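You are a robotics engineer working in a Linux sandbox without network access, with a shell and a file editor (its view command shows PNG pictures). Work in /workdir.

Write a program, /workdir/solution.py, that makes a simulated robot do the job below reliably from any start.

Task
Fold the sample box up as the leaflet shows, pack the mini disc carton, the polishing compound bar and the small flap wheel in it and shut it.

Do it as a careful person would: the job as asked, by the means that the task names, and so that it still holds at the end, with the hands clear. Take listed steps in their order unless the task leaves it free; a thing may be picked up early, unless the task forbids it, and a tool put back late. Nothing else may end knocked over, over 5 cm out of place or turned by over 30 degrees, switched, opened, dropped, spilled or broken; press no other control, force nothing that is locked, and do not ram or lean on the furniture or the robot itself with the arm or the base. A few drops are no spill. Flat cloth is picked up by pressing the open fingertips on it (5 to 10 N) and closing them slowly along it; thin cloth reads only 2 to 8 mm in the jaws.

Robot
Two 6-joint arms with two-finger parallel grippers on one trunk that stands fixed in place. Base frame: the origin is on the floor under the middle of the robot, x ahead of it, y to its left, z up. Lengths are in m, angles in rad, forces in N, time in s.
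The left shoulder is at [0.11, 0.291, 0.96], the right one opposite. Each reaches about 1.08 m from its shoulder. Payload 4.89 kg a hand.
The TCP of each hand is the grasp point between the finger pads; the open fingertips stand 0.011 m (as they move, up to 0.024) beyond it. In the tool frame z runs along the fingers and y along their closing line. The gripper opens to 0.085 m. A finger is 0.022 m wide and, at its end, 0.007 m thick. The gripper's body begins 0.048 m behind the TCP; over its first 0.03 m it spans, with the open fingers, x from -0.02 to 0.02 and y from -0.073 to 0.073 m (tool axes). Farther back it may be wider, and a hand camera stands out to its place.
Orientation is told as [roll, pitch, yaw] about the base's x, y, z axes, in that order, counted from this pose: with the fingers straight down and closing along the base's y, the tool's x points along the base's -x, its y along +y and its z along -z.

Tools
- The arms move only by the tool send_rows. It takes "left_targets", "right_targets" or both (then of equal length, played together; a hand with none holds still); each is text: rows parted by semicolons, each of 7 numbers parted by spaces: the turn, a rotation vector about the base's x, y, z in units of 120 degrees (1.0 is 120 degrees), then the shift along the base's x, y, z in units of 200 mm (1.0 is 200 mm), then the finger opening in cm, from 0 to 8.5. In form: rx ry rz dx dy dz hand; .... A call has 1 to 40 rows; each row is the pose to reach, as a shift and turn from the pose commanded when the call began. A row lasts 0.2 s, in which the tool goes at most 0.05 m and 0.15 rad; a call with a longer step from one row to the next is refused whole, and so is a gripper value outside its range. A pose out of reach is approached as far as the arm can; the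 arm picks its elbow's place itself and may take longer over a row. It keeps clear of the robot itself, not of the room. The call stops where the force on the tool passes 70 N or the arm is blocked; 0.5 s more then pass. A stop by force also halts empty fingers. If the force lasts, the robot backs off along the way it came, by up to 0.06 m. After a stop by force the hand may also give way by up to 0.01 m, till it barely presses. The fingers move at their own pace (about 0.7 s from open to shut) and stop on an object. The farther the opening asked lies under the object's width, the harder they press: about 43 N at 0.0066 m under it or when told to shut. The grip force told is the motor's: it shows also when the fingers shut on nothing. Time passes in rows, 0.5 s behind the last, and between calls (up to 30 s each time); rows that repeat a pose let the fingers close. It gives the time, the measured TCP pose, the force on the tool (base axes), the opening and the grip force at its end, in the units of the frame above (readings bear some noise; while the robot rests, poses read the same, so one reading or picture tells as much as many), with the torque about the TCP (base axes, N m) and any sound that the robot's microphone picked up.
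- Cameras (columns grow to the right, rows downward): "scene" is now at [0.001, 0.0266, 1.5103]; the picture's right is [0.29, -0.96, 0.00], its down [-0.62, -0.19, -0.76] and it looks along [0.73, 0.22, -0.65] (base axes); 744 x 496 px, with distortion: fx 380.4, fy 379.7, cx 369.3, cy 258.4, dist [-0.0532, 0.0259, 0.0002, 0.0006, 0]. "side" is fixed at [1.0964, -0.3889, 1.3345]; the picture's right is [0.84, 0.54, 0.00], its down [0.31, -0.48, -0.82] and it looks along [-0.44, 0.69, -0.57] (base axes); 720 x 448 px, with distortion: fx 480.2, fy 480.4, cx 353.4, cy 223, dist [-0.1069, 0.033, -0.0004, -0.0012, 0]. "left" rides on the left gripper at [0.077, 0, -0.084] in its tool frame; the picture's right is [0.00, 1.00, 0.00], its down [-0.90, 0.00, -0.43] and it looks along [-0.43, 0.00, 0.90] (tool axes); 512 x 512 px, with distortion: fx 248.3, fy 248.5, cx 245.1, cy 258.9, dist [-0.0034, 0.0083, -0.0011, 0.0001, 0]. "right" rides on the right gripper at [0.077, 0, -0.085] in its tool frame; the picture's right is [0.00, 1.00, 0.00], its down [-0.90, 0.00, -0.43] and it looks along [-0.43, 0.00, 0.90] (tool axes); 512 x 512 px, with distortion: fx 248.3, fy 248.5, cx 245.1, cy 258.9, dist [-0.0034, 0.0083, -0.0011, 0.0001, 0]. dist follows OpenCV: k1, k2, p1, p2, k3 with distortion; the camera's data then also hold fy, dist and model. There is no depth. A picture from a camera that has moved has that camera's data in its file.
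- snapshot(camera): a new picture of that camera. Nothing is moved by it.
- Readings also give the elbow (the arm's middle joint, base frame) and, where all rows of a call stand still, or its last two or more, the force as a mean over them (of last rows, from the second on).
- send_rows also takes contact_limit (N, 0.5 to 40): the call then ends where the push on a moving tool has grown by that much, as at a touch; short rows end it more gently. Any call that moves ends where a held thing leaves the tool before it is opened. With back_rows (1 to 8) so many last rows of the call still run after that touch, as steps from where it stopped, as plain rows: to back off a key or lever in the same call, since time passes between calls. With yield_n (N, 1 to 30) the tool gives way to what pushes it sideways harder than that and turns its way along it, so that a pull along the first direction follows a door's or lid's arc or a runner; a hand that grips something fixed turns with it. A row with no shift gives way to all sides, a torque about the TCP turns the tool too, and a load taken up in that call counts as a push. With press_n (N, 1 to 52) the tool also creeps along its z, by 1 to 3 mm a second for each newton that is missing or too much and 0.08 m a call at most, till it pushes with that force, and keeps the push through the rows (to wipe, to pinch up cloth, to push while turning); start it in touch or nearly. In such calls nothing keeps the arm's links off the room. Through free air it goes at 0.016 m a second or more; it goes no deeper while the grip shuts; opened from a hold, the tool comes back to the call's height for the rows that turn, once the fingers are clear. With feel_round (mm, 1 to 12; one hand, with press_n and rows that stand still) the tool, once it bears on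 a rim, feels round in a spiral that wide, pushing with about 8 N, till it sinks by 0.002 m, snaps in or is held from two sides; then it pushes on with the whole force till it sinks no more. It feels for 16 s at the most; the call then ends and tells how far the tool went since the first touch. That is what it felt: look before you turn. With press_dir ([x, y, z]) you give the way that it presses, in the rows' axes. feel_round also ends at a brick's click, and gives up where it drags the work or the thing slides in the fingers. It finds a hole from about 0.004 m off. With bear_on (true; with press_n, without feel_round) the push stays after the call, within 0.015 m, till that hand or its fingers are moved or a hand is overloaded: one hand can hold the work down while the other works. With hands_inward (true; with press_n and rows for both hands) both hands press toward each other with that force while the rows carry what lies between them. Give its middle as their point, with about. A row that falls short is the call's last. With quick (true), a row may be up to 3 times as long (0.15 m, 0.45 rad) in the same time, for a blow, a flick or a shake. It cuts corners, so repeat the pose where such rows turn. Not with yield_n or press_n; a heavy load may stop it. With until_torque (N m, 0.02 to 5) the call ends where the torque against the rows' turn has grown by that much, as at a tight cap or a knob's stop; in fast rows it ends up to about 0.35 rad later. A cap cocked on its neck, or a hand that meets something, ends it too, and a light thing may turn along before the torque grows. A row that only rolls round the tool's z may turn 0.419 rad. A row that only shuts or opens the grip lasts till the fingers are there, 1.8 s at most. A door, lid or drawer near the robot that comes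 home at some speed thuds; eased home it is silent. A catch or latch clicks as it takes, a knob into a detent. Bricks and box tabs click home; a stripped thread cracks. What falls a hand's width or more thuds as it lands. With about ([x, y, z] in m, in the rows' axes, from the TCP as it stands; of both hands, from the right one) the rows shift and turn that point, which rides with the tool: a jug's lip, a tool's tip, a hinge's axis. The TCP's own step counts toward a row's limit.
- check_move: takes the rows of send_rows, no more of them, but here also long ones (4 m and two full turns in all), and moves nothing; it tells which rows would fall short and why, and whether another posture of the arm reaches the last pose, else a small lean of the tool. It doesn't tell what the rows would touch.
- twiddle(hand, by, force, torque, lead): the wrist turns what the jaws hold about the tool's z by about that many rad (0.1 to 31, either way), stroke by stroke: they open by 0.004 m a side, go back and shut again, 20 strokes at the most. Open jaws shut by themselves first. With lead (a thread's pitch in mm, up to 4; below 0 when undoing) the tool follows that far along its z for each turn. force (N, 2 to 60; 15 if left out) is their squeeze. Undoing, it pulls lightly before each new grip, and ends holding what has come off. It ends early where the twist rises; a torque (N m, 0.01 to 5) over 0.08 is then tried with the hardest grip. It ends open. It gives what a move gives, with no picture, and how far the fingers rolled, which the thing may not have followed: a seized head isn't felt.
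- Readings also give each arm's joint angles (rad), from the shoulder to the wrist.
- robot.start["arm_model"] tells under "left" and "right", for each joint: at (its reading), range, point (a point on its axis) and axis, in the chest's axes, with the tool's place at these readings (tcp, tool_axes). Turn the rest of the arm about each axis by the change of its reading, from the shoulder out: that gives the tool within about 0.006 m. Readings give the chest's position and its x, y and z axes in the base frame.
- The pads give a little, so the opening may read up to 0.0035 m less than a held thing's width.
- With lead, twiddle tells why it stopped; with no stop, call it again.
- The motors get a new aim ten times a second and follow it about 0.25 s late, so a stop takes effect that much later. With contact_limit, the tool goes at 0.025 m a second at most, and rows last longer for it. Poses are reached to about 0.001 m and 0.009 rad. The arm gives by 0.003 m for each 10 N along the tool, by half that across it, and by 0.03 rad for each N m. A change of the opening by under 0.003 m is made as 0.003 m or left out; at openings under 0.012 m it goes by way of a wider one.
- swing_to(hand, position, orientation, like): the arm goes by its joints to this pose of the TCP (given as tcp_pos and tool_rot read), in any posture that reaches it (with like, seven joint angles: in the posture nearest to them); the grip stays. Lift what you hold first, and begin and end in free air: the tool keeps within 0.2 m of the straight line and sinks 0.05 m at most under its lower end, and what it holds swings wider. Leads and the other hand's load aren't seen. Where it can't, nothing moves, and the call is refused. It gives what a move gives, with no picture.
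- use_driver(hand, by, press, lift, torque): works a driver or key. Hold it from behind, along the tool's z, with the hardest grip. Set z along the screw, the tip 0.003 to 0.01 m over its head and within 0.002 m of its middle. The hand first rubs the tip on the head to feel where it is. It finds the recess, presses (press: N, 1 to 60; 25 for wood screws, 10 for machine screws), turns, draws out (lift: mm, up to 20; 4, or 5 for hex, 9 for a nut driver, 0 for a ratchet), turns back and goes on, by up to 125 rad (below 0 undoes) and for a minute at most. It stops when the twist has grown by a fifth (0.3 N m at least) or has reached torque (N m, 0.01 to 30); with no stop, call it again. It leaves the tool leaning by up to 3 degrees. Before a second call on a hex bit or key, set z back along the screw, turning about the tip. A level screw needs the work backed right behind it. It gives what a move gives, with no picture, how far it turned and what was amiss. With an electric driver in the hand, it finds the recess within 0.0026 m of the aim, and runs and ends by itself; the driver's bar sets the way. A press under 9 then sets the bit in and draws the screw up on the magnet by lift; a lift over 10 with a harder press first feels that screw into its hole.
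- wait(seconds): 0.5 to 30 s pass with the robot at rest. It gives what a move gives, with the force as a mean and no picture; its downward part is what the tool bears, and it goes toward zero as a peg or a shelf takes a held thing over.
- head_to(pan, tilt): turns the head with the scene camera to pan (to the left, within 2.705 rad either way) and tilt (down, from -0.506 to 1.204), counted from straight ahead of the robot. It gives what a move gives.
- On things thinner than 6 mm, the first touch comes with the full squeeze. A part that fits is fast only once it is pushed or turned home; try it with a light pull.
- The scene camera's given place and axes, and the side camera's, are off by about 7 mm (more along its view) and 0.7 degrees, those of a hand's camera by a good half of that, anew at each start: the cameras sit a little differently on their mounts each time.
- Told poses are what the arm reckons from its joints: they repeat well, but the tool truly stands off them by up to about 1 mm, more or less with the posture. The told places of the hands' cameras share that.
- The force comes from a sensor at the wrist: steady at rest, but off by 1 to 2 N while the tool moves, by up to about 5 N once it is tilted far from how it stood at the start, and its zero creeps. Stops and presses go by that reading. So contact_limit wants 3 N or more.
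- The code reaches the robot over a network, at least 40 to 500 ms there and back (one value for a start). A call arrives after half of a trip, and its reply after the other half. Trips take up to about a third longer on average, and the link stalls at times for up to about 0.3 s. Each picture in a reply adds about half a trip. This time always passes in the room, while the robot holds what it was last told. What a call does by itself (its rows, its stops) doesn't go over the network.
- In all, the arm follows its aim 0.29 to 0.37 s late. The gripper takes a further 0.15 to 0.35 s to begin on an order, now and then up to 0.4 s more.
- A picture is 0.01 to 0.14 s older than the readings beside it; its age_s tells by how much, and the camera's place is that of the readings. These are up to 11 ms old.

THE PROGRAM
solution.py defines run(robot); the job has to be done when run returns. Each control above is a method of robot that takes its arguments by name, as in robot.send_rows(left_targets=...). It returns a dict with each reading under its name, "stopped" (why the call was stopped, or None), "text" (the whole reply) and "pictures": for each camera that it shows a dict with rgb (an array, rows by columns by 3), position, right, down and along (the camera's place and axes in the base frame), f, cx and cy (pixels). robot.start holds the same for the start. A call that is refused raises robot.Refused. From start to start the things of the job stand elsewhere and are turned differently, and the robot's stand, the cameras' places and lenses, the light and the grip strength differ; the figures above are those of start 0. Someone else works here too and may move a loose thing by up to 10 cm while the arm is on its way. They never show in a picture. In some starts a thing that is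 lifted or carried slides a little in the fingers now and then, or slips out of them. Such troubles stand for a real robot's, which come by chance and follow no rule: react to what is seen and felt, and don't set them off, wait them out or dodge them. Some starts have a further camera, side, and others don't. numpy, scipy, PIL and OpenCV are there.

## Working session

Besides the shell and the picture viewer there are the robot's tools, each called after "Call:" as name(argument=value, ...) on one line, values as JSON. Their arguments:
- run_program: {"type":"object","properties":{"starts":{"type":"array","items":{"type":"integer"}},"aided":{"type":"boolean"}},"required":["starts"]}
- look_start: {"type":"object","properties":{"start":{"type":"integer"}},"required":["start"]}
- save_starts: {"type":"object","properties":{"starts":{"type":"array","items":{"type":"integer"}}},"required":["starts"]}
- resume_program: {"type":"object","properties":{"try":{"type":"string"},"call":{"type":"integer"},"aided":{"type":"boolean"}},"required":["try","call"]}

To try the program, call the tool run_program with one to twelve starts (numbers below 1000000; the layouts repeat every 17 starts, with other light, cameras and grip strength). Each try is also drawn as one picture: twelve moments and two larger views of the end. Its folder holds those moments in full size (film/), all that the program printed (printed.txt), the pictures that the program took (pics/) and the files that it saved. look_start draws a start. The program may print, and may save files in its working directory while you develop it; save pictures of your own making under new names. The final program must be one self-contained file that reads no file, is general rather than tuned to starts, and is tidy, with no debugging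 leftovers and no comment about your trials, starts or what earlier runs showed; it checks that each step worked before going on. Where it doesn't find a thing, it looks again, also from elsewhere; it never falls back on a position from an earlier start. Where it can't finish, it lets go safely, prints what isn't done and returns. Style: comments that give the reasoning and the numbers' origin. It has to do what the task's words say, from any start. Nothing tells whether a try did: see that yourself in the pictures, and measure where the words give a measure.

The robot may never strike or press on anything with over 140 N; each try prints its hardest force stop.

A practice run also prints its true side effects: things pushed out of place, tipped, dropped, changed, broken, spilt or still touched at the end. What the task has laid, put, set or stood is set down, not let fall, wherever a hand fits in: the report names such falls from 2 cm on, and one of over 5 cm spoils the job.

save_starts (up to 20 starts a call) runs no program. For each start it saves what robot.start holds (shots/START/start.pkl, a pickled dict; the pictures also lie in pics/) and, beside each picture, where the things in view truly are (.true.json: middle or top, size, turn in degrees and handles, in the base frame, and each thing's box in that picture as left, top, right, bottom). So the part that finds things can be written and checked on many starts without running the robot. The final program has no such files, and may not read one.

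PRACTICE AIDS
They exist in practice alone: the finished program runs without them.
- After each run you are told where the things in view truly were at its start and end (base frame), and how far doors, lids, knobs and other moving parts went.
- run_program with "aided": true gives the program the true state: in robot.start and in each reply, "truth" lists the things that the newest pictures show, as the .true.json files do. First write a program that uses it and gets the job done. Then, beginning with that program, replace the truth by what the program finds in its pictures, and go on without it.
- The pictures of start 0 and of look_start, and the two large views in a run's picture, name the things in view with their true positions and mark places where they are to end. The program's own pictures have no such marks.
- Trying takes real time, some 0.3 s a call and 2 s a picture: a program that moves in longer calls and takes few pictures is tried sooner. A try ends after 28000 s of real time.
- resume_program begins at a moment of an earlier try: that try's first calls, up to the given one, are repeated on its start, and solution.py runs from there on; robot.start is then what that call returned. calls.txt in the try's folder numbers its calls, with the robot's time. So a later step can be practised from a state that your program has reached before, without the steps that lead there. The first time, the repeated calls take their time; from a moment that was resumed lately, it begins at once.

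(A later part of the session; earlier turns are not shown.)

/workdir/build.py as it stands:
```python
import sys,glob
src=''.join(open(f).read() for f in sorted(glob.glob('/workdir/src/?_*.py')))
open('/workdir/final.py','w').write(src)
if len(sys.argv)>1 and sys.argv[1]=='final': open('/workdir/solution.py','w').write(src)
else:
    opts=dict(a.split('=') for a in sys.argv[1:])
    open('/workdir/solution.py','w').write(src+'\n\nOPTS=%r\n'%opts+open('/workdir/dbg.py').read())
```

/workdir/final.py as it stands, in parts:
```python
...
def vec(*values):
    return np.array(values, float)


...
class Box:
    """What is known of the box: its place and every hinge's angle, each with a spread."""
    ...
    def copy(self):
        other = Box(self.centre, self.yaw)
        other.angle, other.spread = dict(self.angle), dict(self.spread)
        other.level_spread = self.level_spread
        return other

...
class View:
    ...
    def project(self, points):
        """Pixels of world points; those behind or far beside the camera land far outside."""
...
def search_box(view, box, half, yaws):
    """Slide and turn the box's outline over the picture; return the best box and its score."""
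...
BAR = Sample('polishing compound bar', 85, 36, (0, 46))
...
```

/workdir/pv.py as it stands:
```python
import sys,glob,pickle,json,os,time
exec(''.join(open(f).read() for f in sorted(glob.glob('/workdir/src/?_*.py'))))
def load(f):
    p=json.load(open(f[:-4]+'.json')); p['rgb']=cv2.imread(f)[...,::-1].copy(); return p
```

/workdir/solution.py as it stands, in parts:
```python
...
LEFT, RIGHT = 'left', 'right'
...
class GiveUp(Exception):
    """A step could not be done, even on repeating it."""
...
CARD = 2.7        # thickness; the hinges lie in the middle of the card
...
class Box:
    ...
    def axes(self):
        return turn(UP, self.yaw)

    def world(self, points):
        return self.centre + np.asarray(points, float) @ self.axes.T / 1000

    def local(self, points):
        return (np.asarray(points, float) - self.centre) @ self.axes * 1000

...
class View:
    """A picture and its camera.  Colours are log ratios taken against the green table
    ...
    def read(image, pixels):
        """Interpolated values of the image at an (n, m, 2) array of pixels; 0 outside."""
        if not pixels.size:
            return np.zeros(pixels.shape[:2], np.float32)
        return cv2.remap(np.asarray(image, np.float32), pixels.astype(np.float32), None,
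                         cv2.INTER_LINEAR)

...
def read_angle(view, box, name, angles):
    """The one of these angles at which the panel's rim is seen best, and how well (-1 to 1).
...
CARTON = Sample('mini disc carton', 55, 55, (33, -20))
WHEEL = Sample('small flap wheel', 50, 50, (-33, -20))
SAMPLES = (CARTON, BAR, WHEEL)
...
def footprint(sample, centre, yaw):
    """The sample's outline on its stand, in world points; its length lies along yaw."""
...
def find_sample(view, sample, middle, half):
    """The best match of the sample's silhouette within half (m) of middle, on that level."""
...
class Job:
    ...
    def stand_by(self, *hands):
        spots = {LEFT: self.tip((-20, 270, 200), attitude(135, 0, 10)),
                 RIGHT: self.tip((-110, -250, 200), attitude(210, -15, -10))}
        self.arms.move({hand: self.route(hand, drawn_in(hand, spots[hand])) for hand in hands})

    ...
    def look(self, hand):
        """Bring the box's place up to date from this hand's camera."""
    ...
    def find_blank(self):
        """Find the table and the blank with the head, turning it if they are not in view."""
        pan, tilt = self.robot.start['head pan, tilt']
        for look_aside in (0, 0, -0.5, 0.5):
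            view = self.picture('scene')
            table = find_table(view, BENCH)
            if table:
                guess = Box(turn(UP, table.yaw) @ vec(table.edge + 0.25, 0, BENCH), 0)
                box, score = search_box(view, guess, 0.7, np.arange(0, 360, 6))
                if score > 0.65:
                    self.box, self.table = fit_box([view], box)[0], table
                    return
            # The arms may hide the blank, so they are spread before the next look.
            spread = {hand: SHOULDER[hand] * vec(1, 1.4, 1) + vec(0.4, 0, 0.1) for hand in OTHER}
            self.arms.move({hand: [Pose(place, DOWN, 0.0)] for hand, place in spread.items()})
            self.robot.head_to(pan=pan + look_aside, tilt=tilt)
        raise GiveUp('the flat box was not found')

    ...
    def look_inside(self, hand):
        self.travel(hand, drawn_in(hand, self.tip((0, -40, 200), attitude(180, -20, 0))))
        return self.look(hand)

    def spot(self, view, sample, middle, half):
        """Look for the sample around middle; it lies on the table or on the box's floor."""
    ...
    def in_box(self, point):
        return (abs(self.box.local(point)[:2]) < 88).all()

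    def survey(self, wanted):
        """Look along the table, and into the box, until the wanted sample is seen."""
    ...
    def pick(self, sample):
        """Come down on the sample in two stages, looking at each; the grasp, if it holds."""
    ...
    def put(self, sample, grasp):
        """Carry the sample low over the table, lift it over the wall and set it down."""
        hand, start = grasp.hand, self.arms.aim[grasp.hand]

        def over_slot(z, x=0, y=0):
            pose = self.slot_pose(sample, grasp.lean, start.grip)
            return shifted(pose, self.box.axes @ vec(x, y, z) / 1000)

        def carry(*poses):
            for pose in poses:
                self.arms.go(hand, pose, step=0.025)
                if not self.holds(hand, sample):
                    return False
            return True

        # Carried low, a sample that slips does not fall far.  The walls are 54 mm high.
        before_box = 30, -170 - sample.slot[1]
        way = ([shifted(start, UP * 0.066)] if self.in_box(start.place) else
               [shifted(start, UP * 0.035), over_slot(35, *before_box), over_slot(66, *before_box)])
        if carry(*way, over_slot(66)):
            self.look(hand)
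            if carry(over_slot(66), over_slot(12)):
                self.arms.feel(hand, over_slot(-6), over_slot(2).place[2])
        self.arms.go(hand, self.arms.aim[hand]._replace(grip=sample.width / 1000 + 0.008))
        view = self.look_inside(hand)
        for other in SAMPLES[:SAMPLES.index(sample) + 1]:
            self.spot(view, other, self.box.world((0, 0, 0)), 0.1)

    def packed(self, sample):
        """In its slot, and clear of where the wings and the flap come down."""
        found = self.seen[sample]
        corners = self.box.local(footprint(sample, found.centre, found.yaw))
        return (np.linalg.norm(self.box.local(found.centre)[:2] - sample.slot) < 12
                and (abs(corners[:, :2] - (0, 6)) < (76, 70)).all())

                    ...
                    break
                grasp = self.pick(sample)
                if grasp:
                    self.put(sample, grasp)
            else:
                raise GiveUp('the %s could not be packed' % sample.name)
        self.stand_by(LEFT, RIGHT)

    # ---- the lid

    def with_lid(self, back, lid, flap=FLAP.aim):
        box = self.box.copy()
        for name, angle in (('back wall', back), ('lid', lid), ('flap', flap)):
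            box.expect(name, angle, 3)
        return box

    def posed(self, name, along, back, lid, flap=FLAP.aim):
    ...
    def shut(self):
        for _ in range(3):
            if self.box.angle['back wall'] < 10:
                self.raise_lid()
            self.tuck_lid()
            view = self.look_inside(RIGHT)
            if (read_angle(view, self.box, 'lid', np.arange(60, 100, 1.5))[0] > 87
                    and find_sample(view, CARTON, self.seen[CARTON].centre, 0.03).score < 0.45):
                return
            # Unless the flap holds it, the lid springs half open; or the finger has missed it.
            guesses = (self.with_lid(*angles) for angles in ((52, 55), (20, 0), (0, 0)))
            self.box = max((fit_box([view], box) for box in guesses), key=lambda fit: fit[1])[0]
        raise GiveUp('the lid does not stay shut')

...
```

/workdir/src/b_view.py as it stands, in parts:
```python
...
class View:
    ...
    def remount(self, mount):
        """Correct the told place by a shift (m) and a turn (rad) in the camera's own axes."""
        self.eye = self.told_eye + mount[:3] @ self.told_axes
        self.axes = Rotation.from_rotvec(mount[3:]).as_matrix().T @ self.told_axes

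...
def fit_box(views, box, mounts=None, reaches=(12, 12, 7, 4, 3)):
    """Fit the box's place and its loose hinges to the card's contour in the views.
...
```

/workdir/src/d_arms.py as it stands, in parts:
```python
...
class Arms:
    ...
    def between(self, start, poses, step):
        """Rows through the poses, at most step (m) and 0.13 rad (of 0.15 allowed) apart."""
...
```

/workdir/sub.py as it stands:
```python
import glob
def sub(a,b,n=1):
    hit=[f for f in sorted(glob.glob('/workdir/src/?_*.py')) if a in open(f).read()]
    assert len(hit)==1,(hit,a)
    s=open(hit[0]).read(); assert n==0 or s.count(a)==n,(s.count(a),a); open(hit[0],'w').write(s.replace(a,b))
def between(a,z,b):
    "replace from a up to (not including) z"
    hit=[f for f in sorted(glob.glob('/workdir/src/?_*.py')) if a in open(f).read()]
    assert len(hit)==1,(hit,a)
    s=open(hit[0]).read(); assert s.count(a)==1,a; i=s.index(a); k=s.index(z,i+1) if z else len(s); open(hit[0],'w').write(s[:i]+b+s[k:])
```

View /tmp/m.png

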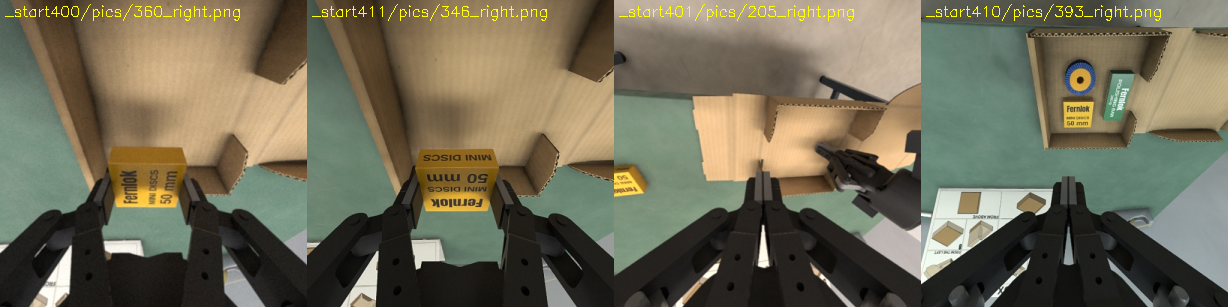

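```bash
cd /workdir && python3 - <<'EOF'
from sub import *
sub('''        view = self.look_inside(hand)
        for other in SAMPLES[:SAMPLES.index(sample) + 1]:
            self.spot(view, other, self.box.world((0, 0, 0)), 0.1)
''','''        view, middle = self.look_inside(hand), self.box.world((0, 0, 0))
        # Those packed before may have been nudged; one that is hidden now lies where it lay.
        for other, last in list(self.seen.items()):
            if other is not sample and self.in_box(last.centre):
                self.seen[other] = self.spot(view, other, middle, 0.1) or last
        self.spot(view, sample, middle, 0.1)
''')
between('''    def packed(self, sample):''','''    # ---- the lid''','''    def packed(self, sample, slack):
        """Within slack (mm) of its slot, and clear of where the wings and the flap come down."""
        found = self.seen[sample]
        corners = self.box.local(footprint(sample, found.centre, found.yaw))
        return (np.linalg.norm(self.box.local(found.centre)[:2] - sample.slot) < slack
                and (abs(corners[:, :2] - (0, 6)) < (76, 70)).all())

    def pack(self):
        """Set each sample so near its slot that the next fits; then check them all once more."""
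        for slack, sample in itertools.product((12, 40), SAMPLES):
            for _ in range(7):
                if sample not in self.seen:
                    self.survey(sample)
                if self.packed(sample, slack):
                    break
                grasp = self.pick(sample)
                if grasp:
                    self.put(sample, grasp)
            else:
                raise GiveUp('the %s could not be packed' % sample.name)
        self.stand_by(LEFT, RIGHT)

''')
sub('''            view = self.look_inside(RIGHT)
            if (read_angle(view, self.box, 'lid', np.arange(60, 100, 1.5))[0] > 87
                    and find_sample(view, CARTON, self.seen[CARTON].centre, 0.03).score < 0.45):
                return
''','''            view = self.look_inside(RIGHT)
            carton = find_sample(view, CARTON, self.box.world((*CARTON.slot, CARD)), 0.03)
            if (read_angle(view, self.box, 'lid', np.arange(60, 100, 1.5))[0] > 87
                    and carton.score < 0.45):
                return
''')
sub('''            # The arms may hide the blank, so they are spread before the next look.
''','''            # The arms may hide the blank, so they are spread before the next look, and the
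            # table's colour is judged afresh.
            self.tints.clear()
''')
EOF
python3 build.py final; cat src/d_arms.py; awk 'length>100' solution.py
cat > t_lid.py <<'EOF'
exec(open('pv.py').read())
import re
for r in sorted(glob.glob('runs/080_*')+glob.glob('runs/079_*')):
    fs=sorted(glob.glob(r+'/pics/*_right.png'))
    if len(fs)<20: continue
    tint=View('right',load(fs[1])).tint; p=load(fs[-1]); out=[]
    for gain in (1,1.4):
        v=View('right',dict(p,rgb=np.clip(p['rgb']*gain,0,255).astype(np.uint8)),tint)
        c=v.eye+v.axes[2]*(0.741-v.eye[2])/v.axes[2,2]
        out.append('%.2f'%find_sample(v,CARTON,c,0.25).score)
    print(r[5:],out,end='; ')
EOF
python3 t_lid.py
```

```text
# ---------------------------------------------------------------- the arms

Pose = namedtuple('Pose', 'place axes grip')    # TCP (m), tool axes as columns, opening (m)
DOWN = np.diag([-1.0, 1.0, -1.0])               # the tool's axes at zero roll, pitch and yaw
SHOULDER = {LEFT: vec(0.06, 0.42, 0.96), RIGHT: vec(0.06, -0.42, 0.96)}   # from the arm model
TIP_HALF = 6.5    # half the thickness of the shut fingers at their tips, mm; they are 22 wide
TIP_CORNERS = vec(*((x, y, 0) for x in (-11, 11) for y in (-TIP_HALF, TIP_HALF)))
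BULGE = 12.5      # half the thickness of the shut fingers just above their tips, mm
MOST_ROWS = 40    # that one call of send_rows takes


def attitude(camera, lean_x=0, lean_y=0):
    """Tool axes with the camera toward that heading and the wrist leaning along X and Y."""
    wrist = unit(vec(np.tan(np.radians(lean_x)), np.tan(np.radians(lean_y)), 1))
    axis = np.cross(UP, wrist)
    lean = turn(axis / max(np.linalg.norm(axis), 1e-9), np.degrees(np.arccos(wrist[2])))
    return lean @ turn(UP, camera - 180) @ DOWN


def finger_length(grip):
    """How far the tips stand beyond the TCP: the fingers swing on links of 57.5 mm."""
    return np.sqrt(0.0575 ** 2 - (grip / 2 - 0.0055) ** 2) - 0.033


def spare_reach(hand, pose):
    """How much farther (m) the arm could stretch at this pose, and its last joint's angle.

    The link lengths are those of the arm model: upper arm and forearm together 0.8172,
    the wrist 0.1333 to the side and 0.0997 down, and 0.242 from there to the TCP.
    """
    along = pose.axes[:, 2]
    wrist = pose.place - 0.242 * along - SHOULDER[hand]
    aside = np.arcsin(min(1.0, 0.1333 / np.hypot(wrist[0], wrist[1])))
    swing = heading(wrist) + np.degrees(aside) * (1 if hand == LEFT else -1)
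    link = unit(np.cross(along, vec(-sin(swing), cos(swing), 0)))
    forearm_end = wrist - 0.0997 * link
    stretch = np.hypot(forearm_end @ vec(cos(swing), sin(swing), 0), forearm_end[2])
    roll = np.arctan2(-pose.axes[:, 0] @ np.cross(along, link), -pose.axes[:, 0] @ link)
    return 0.8172 - stretch, roll


def reachable(hand, *poses):
    """With 12 mm of stretch and some of the last joint's 3.05 rad to spare, and not so
    close to the shoulder (0.205 m) that the arm would meet itself."""
    return all(0.012 < spare < 0.6 and abs(roll) < 2.75
               for spare, roll in (spare_reach(hand, pose) for pose in poses))


def shifted(pose, by):
    return pose._replace(place=pose.place + by)


def drawn_in(hand, pose):
    """For poses that need not be exact: moved toward the shoulder until they are in reach."""
    while spare_reach(hand, pose)[0] < 0.015:
        pose = shifted(pose, 0.01 * unit(SHOULDER[hand] - pose.place))
    return pose


class Arms:
    """Absolute poses on top of send_rows, whose rows count from the last commanded pose."""

    def __init__(self, robot):
        self.robot, self.state = robot, robot.start
        self.aim = {hand: Pose(None, None, min(0.085, self.opening(hand))) for hand in OTHER}
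        self.settle(LEFT, RIGHT)

    def settle(self, *hands):
        """Count on from the measured pose.  Done under load, this keeps the load."""
        for hand in hands:
            axes = Rotation.from_euler('xyz', self.state[hand + '_tool_rot']).as_matrix() @ DOWN
            self.aim[hand] = Pose(vec(*self.state[hand + '_tcp_pos']), axes, self.aim[hand].grip)

    def opening(self, hand):
        return self.state[hand + '_grip_width']

    def force(self, hand):
        return vec(*self.state[hand + '_contact_force'])

    def tip(self, hand):
        pose = self.aim[hand]
        return pose.place + pose.axes[:, 2] * finger_length(pose.grip)

    def wait(self, seconds):
        self.state = self.robot.wait(seconds=seconds)

    def between(self, start, poses, step):
        """Rows through the poses, at most step (m) and 0.13 rad (of 0.15 allowed) apart."""
        rows = []
        for end in poses:
            way = end.place - start.place
            swing = Rotation.from_matrix(end.axes @ start.axes.T).as_rotvec()
            count = int(max(np.linalg.norm(way) / step, np.linalg.norm(swing) / 0.13)) + 1
            for k in range(1, count + 1):
                axes = Rotation.from_rotvec(swing * k / count).as_matrix() @ start.axes
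                rows.append(Pose(start.place + way * k / count, axes, end.grip))
            start = end
        return rows

    def row_text(self, hand, pose):
        start = self.aim[hand]
        swing = Rotation.from_matrix(pose.axes @ start.axes.T).as_rotvec() / np.radians(120)
        shift = (pose.place - start.place) / 0.2
        return ' '.join('%.5f' % v for v in (*swing, *shift, pose.grip * 100))

    def move(self, paths, step=0.04, **options):
        """Take each hand through its poses; False if the move was stopped or fell short."""
        rows = {hand: self.between(self.aim[hand], poses, step) for hand, poses in paths.items()}
        count = max(len(own) for own in rows.values())
        rows = {hand: own + own[-1:] * (count - len(own)) for hand, own in rows.items()}
        for first in range(0, count, MOST_ROWS):
            parts = {hand: own[first:first + MOST_ROWS] for hand, own in rows.items()}
            targets = {hand + '_targets': '; '.join(self.row_text(hand, pose) for pose in part)
                       for hand, part in parts.items()}
            self.state = self.robot.send_rows(**targets, **options)
            self.aim.update({hand: part[-1] for hand, part in parts.items()})
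            if self.state['stopped'] or any('out of reach' in key for key in self.state):
                # After a stop, the rows of both hands count from where they are.
                self.settle(LEFT, RIGHT)
                return False
        return True

    def go(self, hand, *poses, step=0.04, **options):
        return self.move({hand: poses}, step, **options)

    def press(self, hands, force, direction, **options):
        """Creep along direction for two seconds until the hands push with that force."""
        self.move({hand: [self.aim[hand]] * 10 for hand in hands}, press_n=force,
                  press_dir=[float(v) for v in direction], **options)
        self.settle(*hands)

    def feel(self, hand, pose, expected, force=5):
        """Go down to pose until something bears the tool; False if nothing does.

        The force reading is noisy in motion, so a stop above the expected TCP height
        counts only if the force is still there at rest.
        """
        for _ in range(4):
            before = self.force(hand)[2]
            if self.go(hand, pose, step=0.002, contact_limit=force):
                return False
            if self.aim[hand].place[2] < expected or self.force(hand)[2] - before > force / 2:
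                break
        return True
079_start106 ['0.34', '0.38']; 079_start111 ['0.40', '0.41']; 079_start112 ['0.40', '0.43']; 079_start300 ['0.39', '0.35']; 079_start301 ['0.36', '0.35']; 079_start302 ['0.35', '0.37']; 079_start303 ['0.38', '0.34']; 079_start304 ['0.35', '0.31']; 079_start305 ['0.37', '0.39']; 079_start306 ['0.41', '0.40']; 079_start313 ['0.41', '0.40']; 079_start316 ['0.43', '0.42']; 080_start400 ['0.38', '0.30']; 080_start401 ['0.43', '0.35']; 080_start402 ['0.39', '0.39']; 080_start403 ['0.42', '0.44']; 080_start405 ['0.35', '0.39']; 080_start406 ['0.37', '0.28']; 080_start407 ['0.37', '0.37']; 080_start408 ['0.39', '0.29']; 080_start409 ['0.37', '0.35']; 080_start410 ['0.36', '0.34']; 080_start411 ['0.38', '0.37']; 
```

```bash
cd /workdir && cat > t_lid.py <<'EOF'
exec(open('pv.py').read())
for r in sorted(glob.glob('runs/079_*')):
    D=pickle.load(open(r+'/data.pkl','rb')); d=[d for d in D if d['tag']=='look'][-1]
    p=dict(d['pic']); rgb=cv2.imdecode(p['rgb'],1); out=[]
    b=Box((0,0,0),0); vars(b).update(d['box']); b=b.copy()
    for gain in (0.7,1,1.4):
        v=View('right',dict(p,rgb=np.clip(rgb*gain,0,255).astype(np.uint8)),d['tints']['right']); v.remount(d['mounts']['right'])
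        bb,ag=fit_box([v],b)
        out.append('%.2f lid %.0f/%.2f ag %.2f'%(find_sample(v,CARTON,bb.world((*CARTON.slot,CARD)),0.03).score,*read_angle(v,bb,'lid',np.arange(60,100,1.5)),ag))
    f=find_sample(v,CARTON,bb.centre,0.25)
    print(r[5:],out,np.round(bb.local(f.centre)),round(f.score,2))
EOF
python3 t_lid.py
```

```text
079_start106 ['0.00 lid 92/0.57 ag 0.99', '0.00 lid 92/0.57 ag 1.00', '0.00 lid 92/0.57 ag 0.99'] [47. 47.  0.] 0.39
079_start111 ['0.00 lid 93/0.56 ag 0.93', '0.00 lid 93/0.57 ag 0.93', '0.00 lid 93/0.57 ag 0.93'] [45. 48.  0.] 0.42
079_start112 ['0.41 lid 93/0.57 ag 0.99', '0.41 lid 93/0.57 ag 0.98', '0.43 lid 93/0.57 ag 0.99'] [48. 47.  0.] 0.42
079_start300 ['0.00 lid 93/0.57 ag 0.96', '0.00 lid 93/0.57 ag 0.96', '0.00 lid 93/0.57 ag 0.96'] [-16.  49.   0.] 0.36
079_start301 ['0.00 lid 93/0.57 ag 0.90', '0.00 lid 93/0.58 ag 0.89', '0.00 lid 93/0.58 ag 0.89'] [49. 49.  0.] 0.37
079_start302 ['0.00 lid 93/0.58 ag 0.96', '0.00 lid 93/0.58 ag 0.95', '0.00 lid 93/0.58 ag 0.96'] [49. 48.  0.] 0.37
079_start303 ['0.00 lid 92/0.57 ag 0.99', '0.00 lid 92/0.57 ag 1.00', '0.00 lid 92/0.57 ag 1.00'] [51. 48.  0.] 0.34
079_start304 ['0.00 lid 93/0.57 ag 0.99', '0.00 lid 93/0.57 ag 0.99', '0.00 lid 93/0.57 ag 0.98'] [51. 47.  0.] 0.33
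079_start305 ['0.00 lid 92/0.56 ag 0.99', '0.00 lid 92/0.56 ag 0.99', '0.00 lid 92/0.57 ag 0.99'] [49. 48.  0.] 0.39
079_start306 ['0.41 lid 93/0.57 ag 0.99', '0.41 lid 93/0.57 ag 1.00', '0.40 lid 93/0.57 ag 0.98'] [47. 48.  0.] 0.41
079_start313 ['0.42 lid 93/0.55 ag 0.99', '0.40 lid 93/0.55 ag 0.99', '0.40 lid 93/0.55 ag 0.99'] [48. 48.  0.] 0.4
079_start316 ['0.42 lid 93/0.57 ag 1.00', '0.43 lid 93/0.57 ag 1.00', '0.41 lid 93/0.57 ag 1.00'] [44. 46.  0.] 0.42
```

```bash
cd /workdir && python3 - <<'EOF'
from sub import *
sub('''            carton = find_sample(view, CARTON, self.box.world((*CARTON.slot, CARD)), 0.03)
            if (read_angle(view, self.box, 'lid', np.arange(60, 100, 1.5))[0] > 87
                    and carton.score < 0.45):
''','''            # A shut lid hides the samples; the wheel tells best, as no print on the lid is blue.
            wheel = find_sample(view, WHEEL, self.box.world((*WHEEL.slot, CARD)), 0.03)
            if (read_angle(view, self.box, 'lid', np.arange(60, 100, 1.5))[0] > 87
                    and wheel.score < 0.45):
''')
EOF
python3 build.py final; sed -i 's/CARTON/WHEEL/g' t_lid.py; python3 t_lid.py; awk 'length>100' solution.py
grep -n "[<>] *0\.[0-9]" src/e_job.py src/f_pack.py | cut -c1-150
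```

```text
079_start106 ['0.00 lid 92/0.57 ag 0.99', '0.00 lid 92/0.57 ag 1.00', '0.00 lid 92/0.57 ag 0.99'] [0. 0. 0.] 0.0
079_start111 ['0.00 lid 93/0.56 ag 0.93', '0.00 lid 93/0.57 ag 0.93', '0.00 lid 93/0.57 ag 0.93'] [0. 0. 0.] 0.0
079_start112 ['0.00 lid 93/0.57 ag 0.99', '0.00 lid 93/0.57 ag 0.98', '0.00 lid 93/0.57 ag 0.99'] [0. 0. 0.] 0.0
079_start300 ['0.00 lid 93/0.57 ag 0.96', '0.00 lid 93/0.57 ag 0.96', '0.00 lid 93/0.57 ag 0.96'] [0. 0. 0.] 0.0
079_start301 ['0.00 lid 93/0.57 ag 0.90', '0.00 lid 93/0.58 ag 0.89', '0.00 lid 93/0.58 ag 0.89'] [0. 0. 0.] 0.0
079_start302 ['0.00 lid 93/0.58 ag 0.96', '0.00 lid 93/0.58 ag 0.95', '0.00 lid 93/0.58 ag 0.96'] [0. 0. 0.] 0.0
079_start303 ['0.00 lid 92/0.57 ag 0.99', '0.00 lid 92/0.57 ag 1.00', '0.00 lid 92/0.57 ag 1.00'] [0. 0. 0.] 0.0
079_start304 ['0.00 lid 93/0.57 ag 0.99', '0.00 lid 93/0.57 ag 0.99', '0.00 lid 93/0.57 ag 0.98'] [0. 0. 0.] 0.0
079_start305 ['0.00 lid 92/0.56 ag 0.99', '0.00 lid 92/0.56 ag 0.99', '0.00 lid 92/0.57 ag 0.99'] [0. 0. 0.] 0.0
079_start306 ['0.00 lid 93/0.57 ag 0.99', '0.00 lid 93/0.57 ag 1.00', '0.00 lid 93/0.57 ag 0.98'] [0. 0. 0.] 0.0
079_start313 ['0.00 lid 93/0.55 ag 0.99', '0.00 lid 93/0.55 ag 0.99', '0.00 lid 93/0.55 ag 0.99'] [0. 0. 0.] 0.0
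079_start316 ['0.00 lid 93/0.57 ag 1.00', '0.00 lid 93/0.57 ag 1.00', '0.00 lid 93/0.57 ag 1.00'] [0. 0. 0.] 0.0
src/e_job.py:152:        if min(view.card.mean(), view.table.mean()) > 0.05:
src/e_job.py:161:        if agree < 0.7:
src/e_job.py:164:        self.lost = agree < 0.5
src/e_job.py:172:        self.box.expect(name, *((angle, 2) if score > 0.15 else (lowest, 10)))
src/e_job.py:184:                if score > 0.65:
src/e_job.py:204:            if agree > 0.7:
src/e_job.py:219:        green, card = (view.read(image, pixels) > 0.5 for image in (view.table, view.card))
src/e_job.py:251:        if agree > 0.75:
src/e_job.py:253:        return agree > 0.75
src/e_job.py:274:        return (abs(miss[0]) < 0.008 and -0.01 < miss[1] < 0.03
src/e_job.py:298:            if self.box.level_spread > 0.001:
src/e_job.py:325:            if self.lies_well(1 + max(attempt - 2, 0) / 4) and self.box.level_spread < 0.001:
src/e_job.py:543:        if view.read(view.card, view.project(before_wall)).mean() < 0.6:
src/f_pack.py:15:        if found.score > 0.45:
src/f_pack.py:30:                if found.score > 0.45 and (sample is wanted or sample not in self.seen):
src/f_pack.py:105:        return -0.005 < self.arms.opening(hand) - sample.width / 1000 < 0.004
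src/f_pack.py:115:            if height > 0.1:
src/f_pack.py:124:            if np.linalg.norm(shift) > 0.025 or abs(swing) > 12:    # someone has moved it
src/f_pack.py:129:            if height < 0.1:
src/f_pack.py:291:                    and wheel.score < 0.45):
src/f_pack.py:302:            if self.box and self.arms.opening(hand) > pose.grip + 0.003 > 0.02:
```

```bash
cd /workdir && cat > aud.py <<'EOF'
import sys,pickle,glob,numpy as np,cv2
from final import *
def view(d,cam):
    p=dict(d['pic']); p['rgb']=cv2.imdecode(p['rgb'],1); t=d['tints'].get(cam)
    v=View(cam,p,t); v.remount(d['mounts'][cam]); return v
R={}
for r in sorted(glob.glob('runs/079_*'))[int(sys.argv[1])::2]:
    D=pickle.load(open(r+'/data.pkl','rb')); k=0
    for d in D:
        if not d['box']: continue
        b=Box((0,0,0),0); vars(b).update(d['box']); b=b.copy()
        if d['tag'] in('look','measure'):
            v=view(d,d['args'][0]); b2,ag=fit_box([v],b)
            if ag<0.7:
                m=search_box(v,b,0.13,b.yaw+np.arange(-32,33,4))[0]; b2,ag=max((b2,ag),fit_box([v],m),key=lambda f:f[1])
            if ag<0.76: print('LOOK',r[-3:],d['call'],d['tag'],d['args'],round(ag,2),flush=True)
            if d['tag']=='measure':
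                n=d['args'][1]; a,s=read_angle(v,b2,n,np.arange(-45 if 'ear' in n else 0,120,1.5)); R.setdefault(n,[]).append((round(s,2),a))
                if n=='front wall':
                    R.setdefault('before',[]).append((round(float(v.read(v.card,v.project(b2.world([[(x,-110,35) for x in range(-50,61,10)]]))).mean()),2),a))
        if d['tag']=='overview':
            v=view(d,'left'); m,s=search_box(v,b,0.15,b.yaw+np.arange(-40,41,4)); R.setdefault('overview',[]).append((round(fit_box([v],m,{LEFT:d['mounts'][LEFT].copy()})[1],2),0))
        if d['tag']=='survey':
            v=view(d,'right')
            for S in SAMPLES:
                v2=view(d,'right')
                if S.name in d['things']:
                    t=d['things'][S.name]; px=v.project(footprint(BAR._replace(length=S.length+30,width=S.width+30),vec(*t['centre']),t['yaw']))
                    m=np.zeros(v.red.shape,np.uint8); cv2.fillConvexPoly(m,np.clip(px,-2000,2000).astype(np.int32),1)
                    for im in(v2.red,v2.blue,v2.warm): im[m>0]=0
                f=max((find_sample(v2,S,b.world((150,y,0)),0.36) for y in(-470,-650)),key=lambda f:f.score)
                R.setdefault('false '+S.name,[]).append((-round(f.score,2),r[-3:],np.round(b.local(f.centre)[:2]).tolist()))
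pickle.dump(R,open('/tmp/aud%s.pkl'%sys.argv[1],'wb'))
EOF
time (OMP_NUM_THREADS=1 python3 aud.py 0 & OMP_NUM_THREADS=1 python3 aud.py 1; wait); python3 - <<'EOF'
import pickle
a,b=(pickle.load(open('/tmp/aud%d.pkl'%i,'rb')) for i in(0,1))
for k in a:
    L=sorted(a[k]+b[k]); f=lambda l:tuple(float(x) if hasattr(x,'dtype') else x for x in l)
    print(k,len(L),[f(l) for l in (L[:3] if k!='before' else L)], 'angles',(min(l[1] for l in L),max(l[1] for l in L)) if 'false' not in k else '')
EOF
```

```text
LOOK 106 11 look ['left'] 0.69
LOOK 111 27 look ['left'] 0.72
LOOK 106 27 look ['left'] 0.72
LOOK 111 40 look ['left'] 0.71
LOOK 106 40 look ['left'] 0.72
LOOK 111 350 look ['right'] 0.71
LOOK 302 27 look ['left'] 0.71
LOOK 304 11 look ['left'] 0.61
LOOK 304 27 look ['left'] 0.68
LOOK 304 40 look ['left'] 0.68
LOOK 303 11 look ['left'] 0.45
LOOK 303 27 look ['left'] 0.49
LOOK 306 11 look ['left'] 0.48
LOOK 306 27 look ['left'] 0.5
LOOK 316 27 look ['left'] 0.71
LOOK 316 40 look ['left'] 0.58
overview 79 [(0.93, 0), (0.93, 0), (0.94, 0)] angles (0, 0)
near side 12 [(0.36, 90.0), (0.39, 88.5), (0.4, 90.0)] angles (88.5, 90.0)
far side 12 [(0.36, 85.5), (0.38, 88.5), (0.39, 88.5)] angles (85.5, 88.5)
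far back ear 12 [(0.32, 88.5), (0.32, 88.5), (0.33, 87.0)] angles (87.0, 88.5)
far front ear 12 [(0.29, 87.0), (0.29, 90.0), (0.33, 88.5)] angles (87.0, 90.0)
near back ear 12 [(0.33, 88.5), (0.34, 88.5), (0.34, 88.5)] angles (88.5, 91.5)
near front ear 12 [(0.36, 85.5), (0.37, 85.5), (0.37, 87.0)] angles (85.5, 87.0)
front wall 24 [(0.29, 54.0), (0.29, 88.5), (0.3, 88.5)] angles (52.5, 88.5)
before 24 [(0.0, 88.5), (0.0, 88.5), (0.0, 88.5), (0.0, 88.5), (0.0, 88.5), (0.0, 88.5), (0.0, 88.5), (0.0, 88.5), (0.0, 88.5), (0.0, 88.5), (0.0, 88.5), (0.0, 88.5), (1.0, 52.5), (1.0, 52.5), (1.0, 52.5), (1.0, 52.5), (1.0, 52.5), (1.0, 52.5), (1.0, 52.5), (1.0, 52.5), (1.0, 52.5), (1.0, 54.0), (1.0, 54.0), (1.0, 54.0)] angles (52.5, 88.5)
near wing 12 [(0.49, 94.5), (0.49, 96.0), (0.49, 96.0)] angles (94.5, 97.5)
far wing 12 [(0.46, 96.0), (0.5, 97.5), (0.5, 99.0)] angles (96.0, 99.0)
flap 12 [(0.41, 67.5), (0.43, 69.0), (0.44, 69.0)] angles (66.0, 69.0)
false mini disc carton 16 [(-0.23, '300', [14.0, -461.0]), (-0.23, '313', [1.0, -542.0]), (-0.22, '306', [14.0, -341.0])] angles 
false polishing compound bar 16 [(-0.4, '301', [402.0, -486.0]), (-0.1, '106', [251.0, -559.0]), (-0.09, '305', [382.0, -624.0])] angles 
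false small flap wheel 16 [(-0.08, '112', [-63.0, -691.0]), (-0.08, '316', [-59.0, -688.0]), (-0.0, '106', [150.0, -470.0])] angles 
real	1m18.041s
user	2m28.224s
sys	0m0.471s
```

```bash
cd /workdir && cat > a2.py <<'EOF'
import sys,pickle,glob,numpy as np,cv2
from final import *
ims=[]
for r in sorted(glob.glob('runs/079_*')):
    D=pickle.load(open(r+'/data.pkl','rb'))
    for d in D:
        if d['tag']!='survey': continue
        p=dict(d['pic']); p['rgb']=cv2.imdecode(p['rgb'],1); v=View('right',p,d['tints']['right']); v.remount(d['mounts']['right'])
        b=Box((0,0,0),0); vars(b).update(d['box']); b=b.copy(); im=p['rgb'][...,::-1].copy(); s=[]
        for S in SAMPLES:
            f=find_sample(v,S,b.world((150,-470,0)),0.36); s.append('%.2f'%f.score)
            cv2.polylines(im,[np.clip(v.project(footprint(S,f.centre,f.yaw)),-999,999).astype(np.int32)],True,(0,0,255))
        if '301' in r: cv2.circle(im,tuple(int(x) for x in v.project(b.world((402,-486,0)))),20,(255,0,255),2)
        cv2.putText(im,r[-3:]+' '+' '.join(s),(5,500),0,0.9,(0,255,255),2); ims.append(cv2.resize(im,(360,360)))
cv2.imwrite('/tmp/m.png',np.vstack([np.hstack(ims[i:i+4]) for i in range(0,16,4)]))
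EOF
python3 a2.py; grep -h "^#\(11\|27\|40\) .*look left" runs/079_start30[346]/log.txt runs/079_start316/log.txt
```

```text
#11 16s look left ->   err [-4.5, -3.3, 0.0] 0.2 y-6.4 |  
#27 50s look left ->   err [-5.6, -1.7, -0.9] 0.1 y0.4 |  
#11 18s look left ->   err [0.6, -6.6, 0.0] -0.4 y9.2 |  
#27 54s look left ->   err [0.9, -6.3, -1.5] -0.3 y4.6 |  
#40 79s look left ->   err [0.9, -6.5, -1.5] -0.3 y2.4 |  
#11 22s look left ->   err [-5.0, 2.7, 0.0] 0.2 y0.7 |  
#27 62s look left ->   err [-5.7, 10.7, -0.7] 0.2 y1.7 |  
#11 17s look left ->   err [0.5, 5.3, 0.0] 0.1 y20.2 |  
#27 48s look left ->   err [0.6, 6.0, -0.9] 0.3 y7.0 |  
#40 73s look left ->   err [-0.4, 5.7, -0.9] 0.2 y3.3 |  
```

View /tmp/m.png

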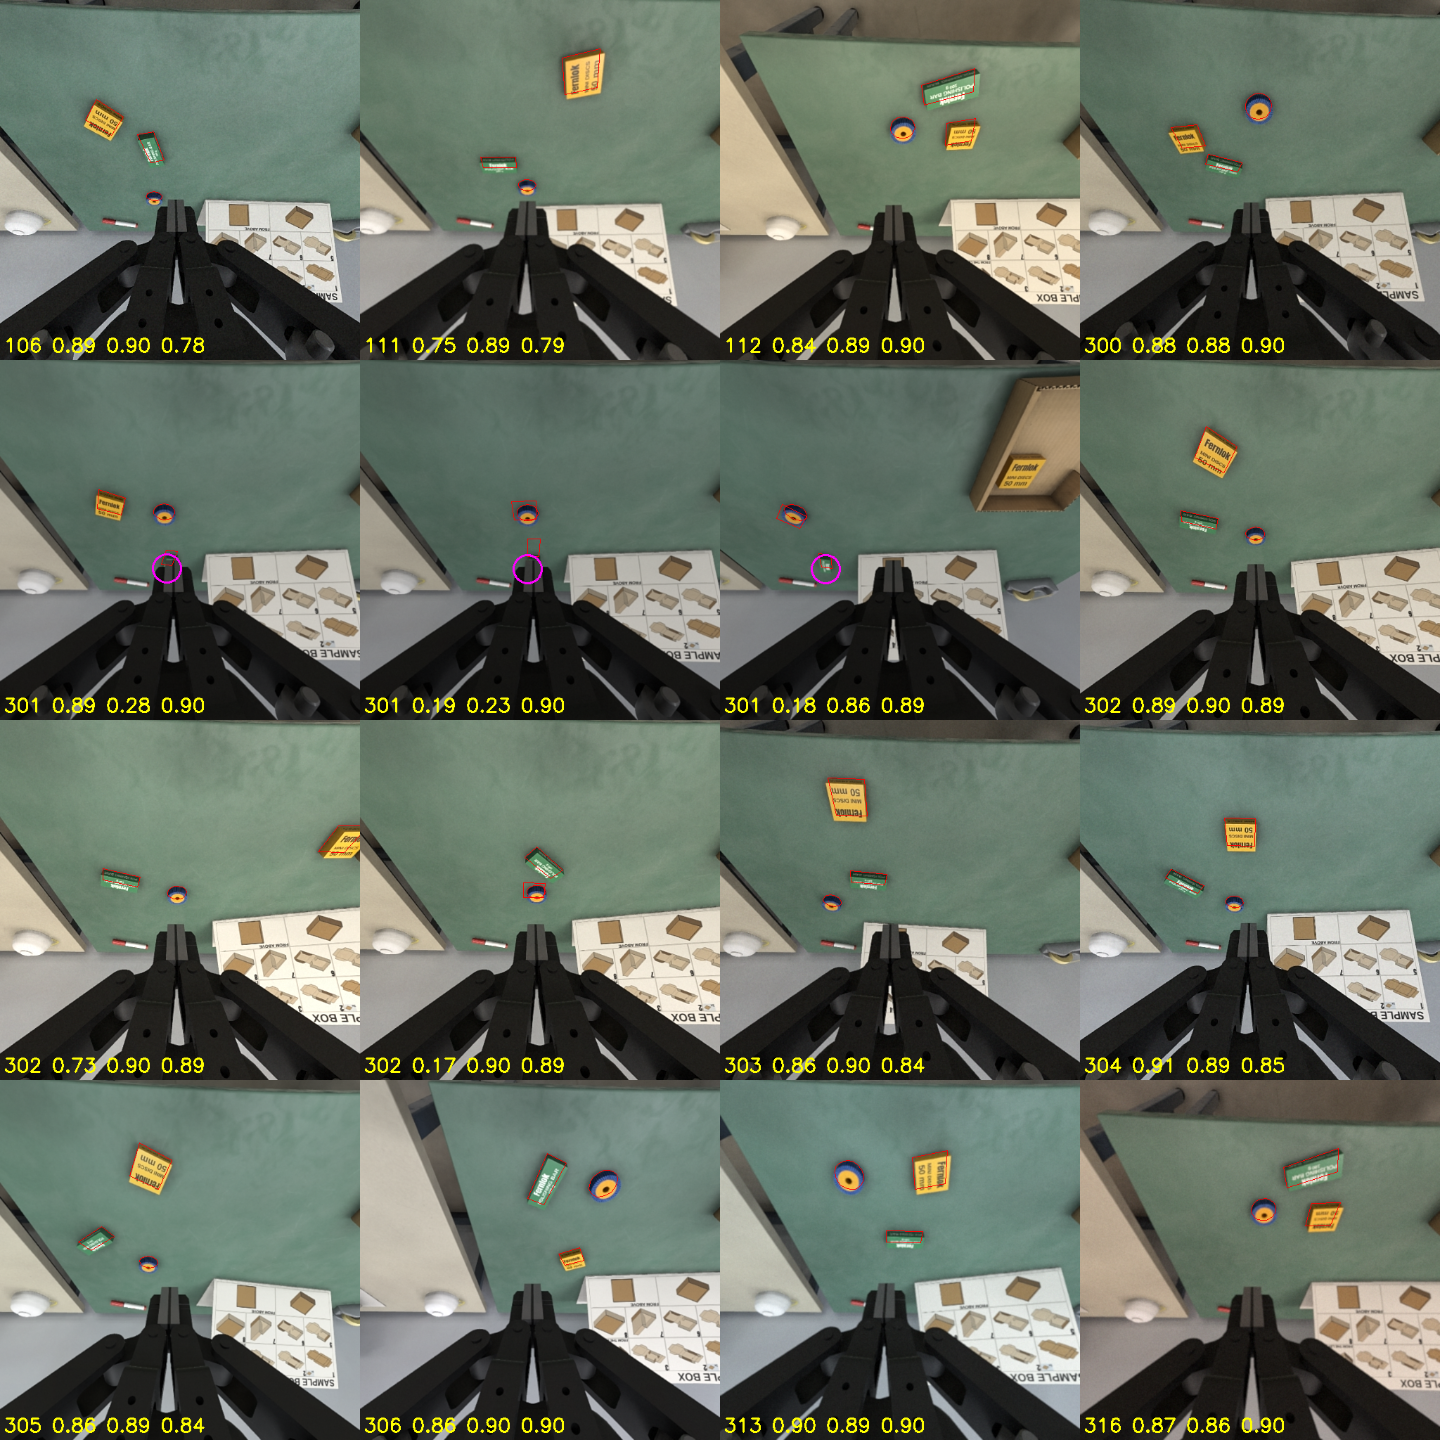

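```bash
cd /workdir && python3 build.py final && cp solution.py keep/final_081.py && cp -r src keep/src_081 && python3 dry.py 0 7 2>&1 | tail -4
```

```text
start 7    mini disc ('right', 22, 0)    polishing None    polishing ('left', 15, 0)    small fla None    small fla ('left', 22, 0)
  fold_wings/fold_up/overfold flap                           CRAMP 0.604l
  shut/raise_lid                                             CRAMP 0.603l
  shut/tuck_lid                                              CRAMP 0.607l
```

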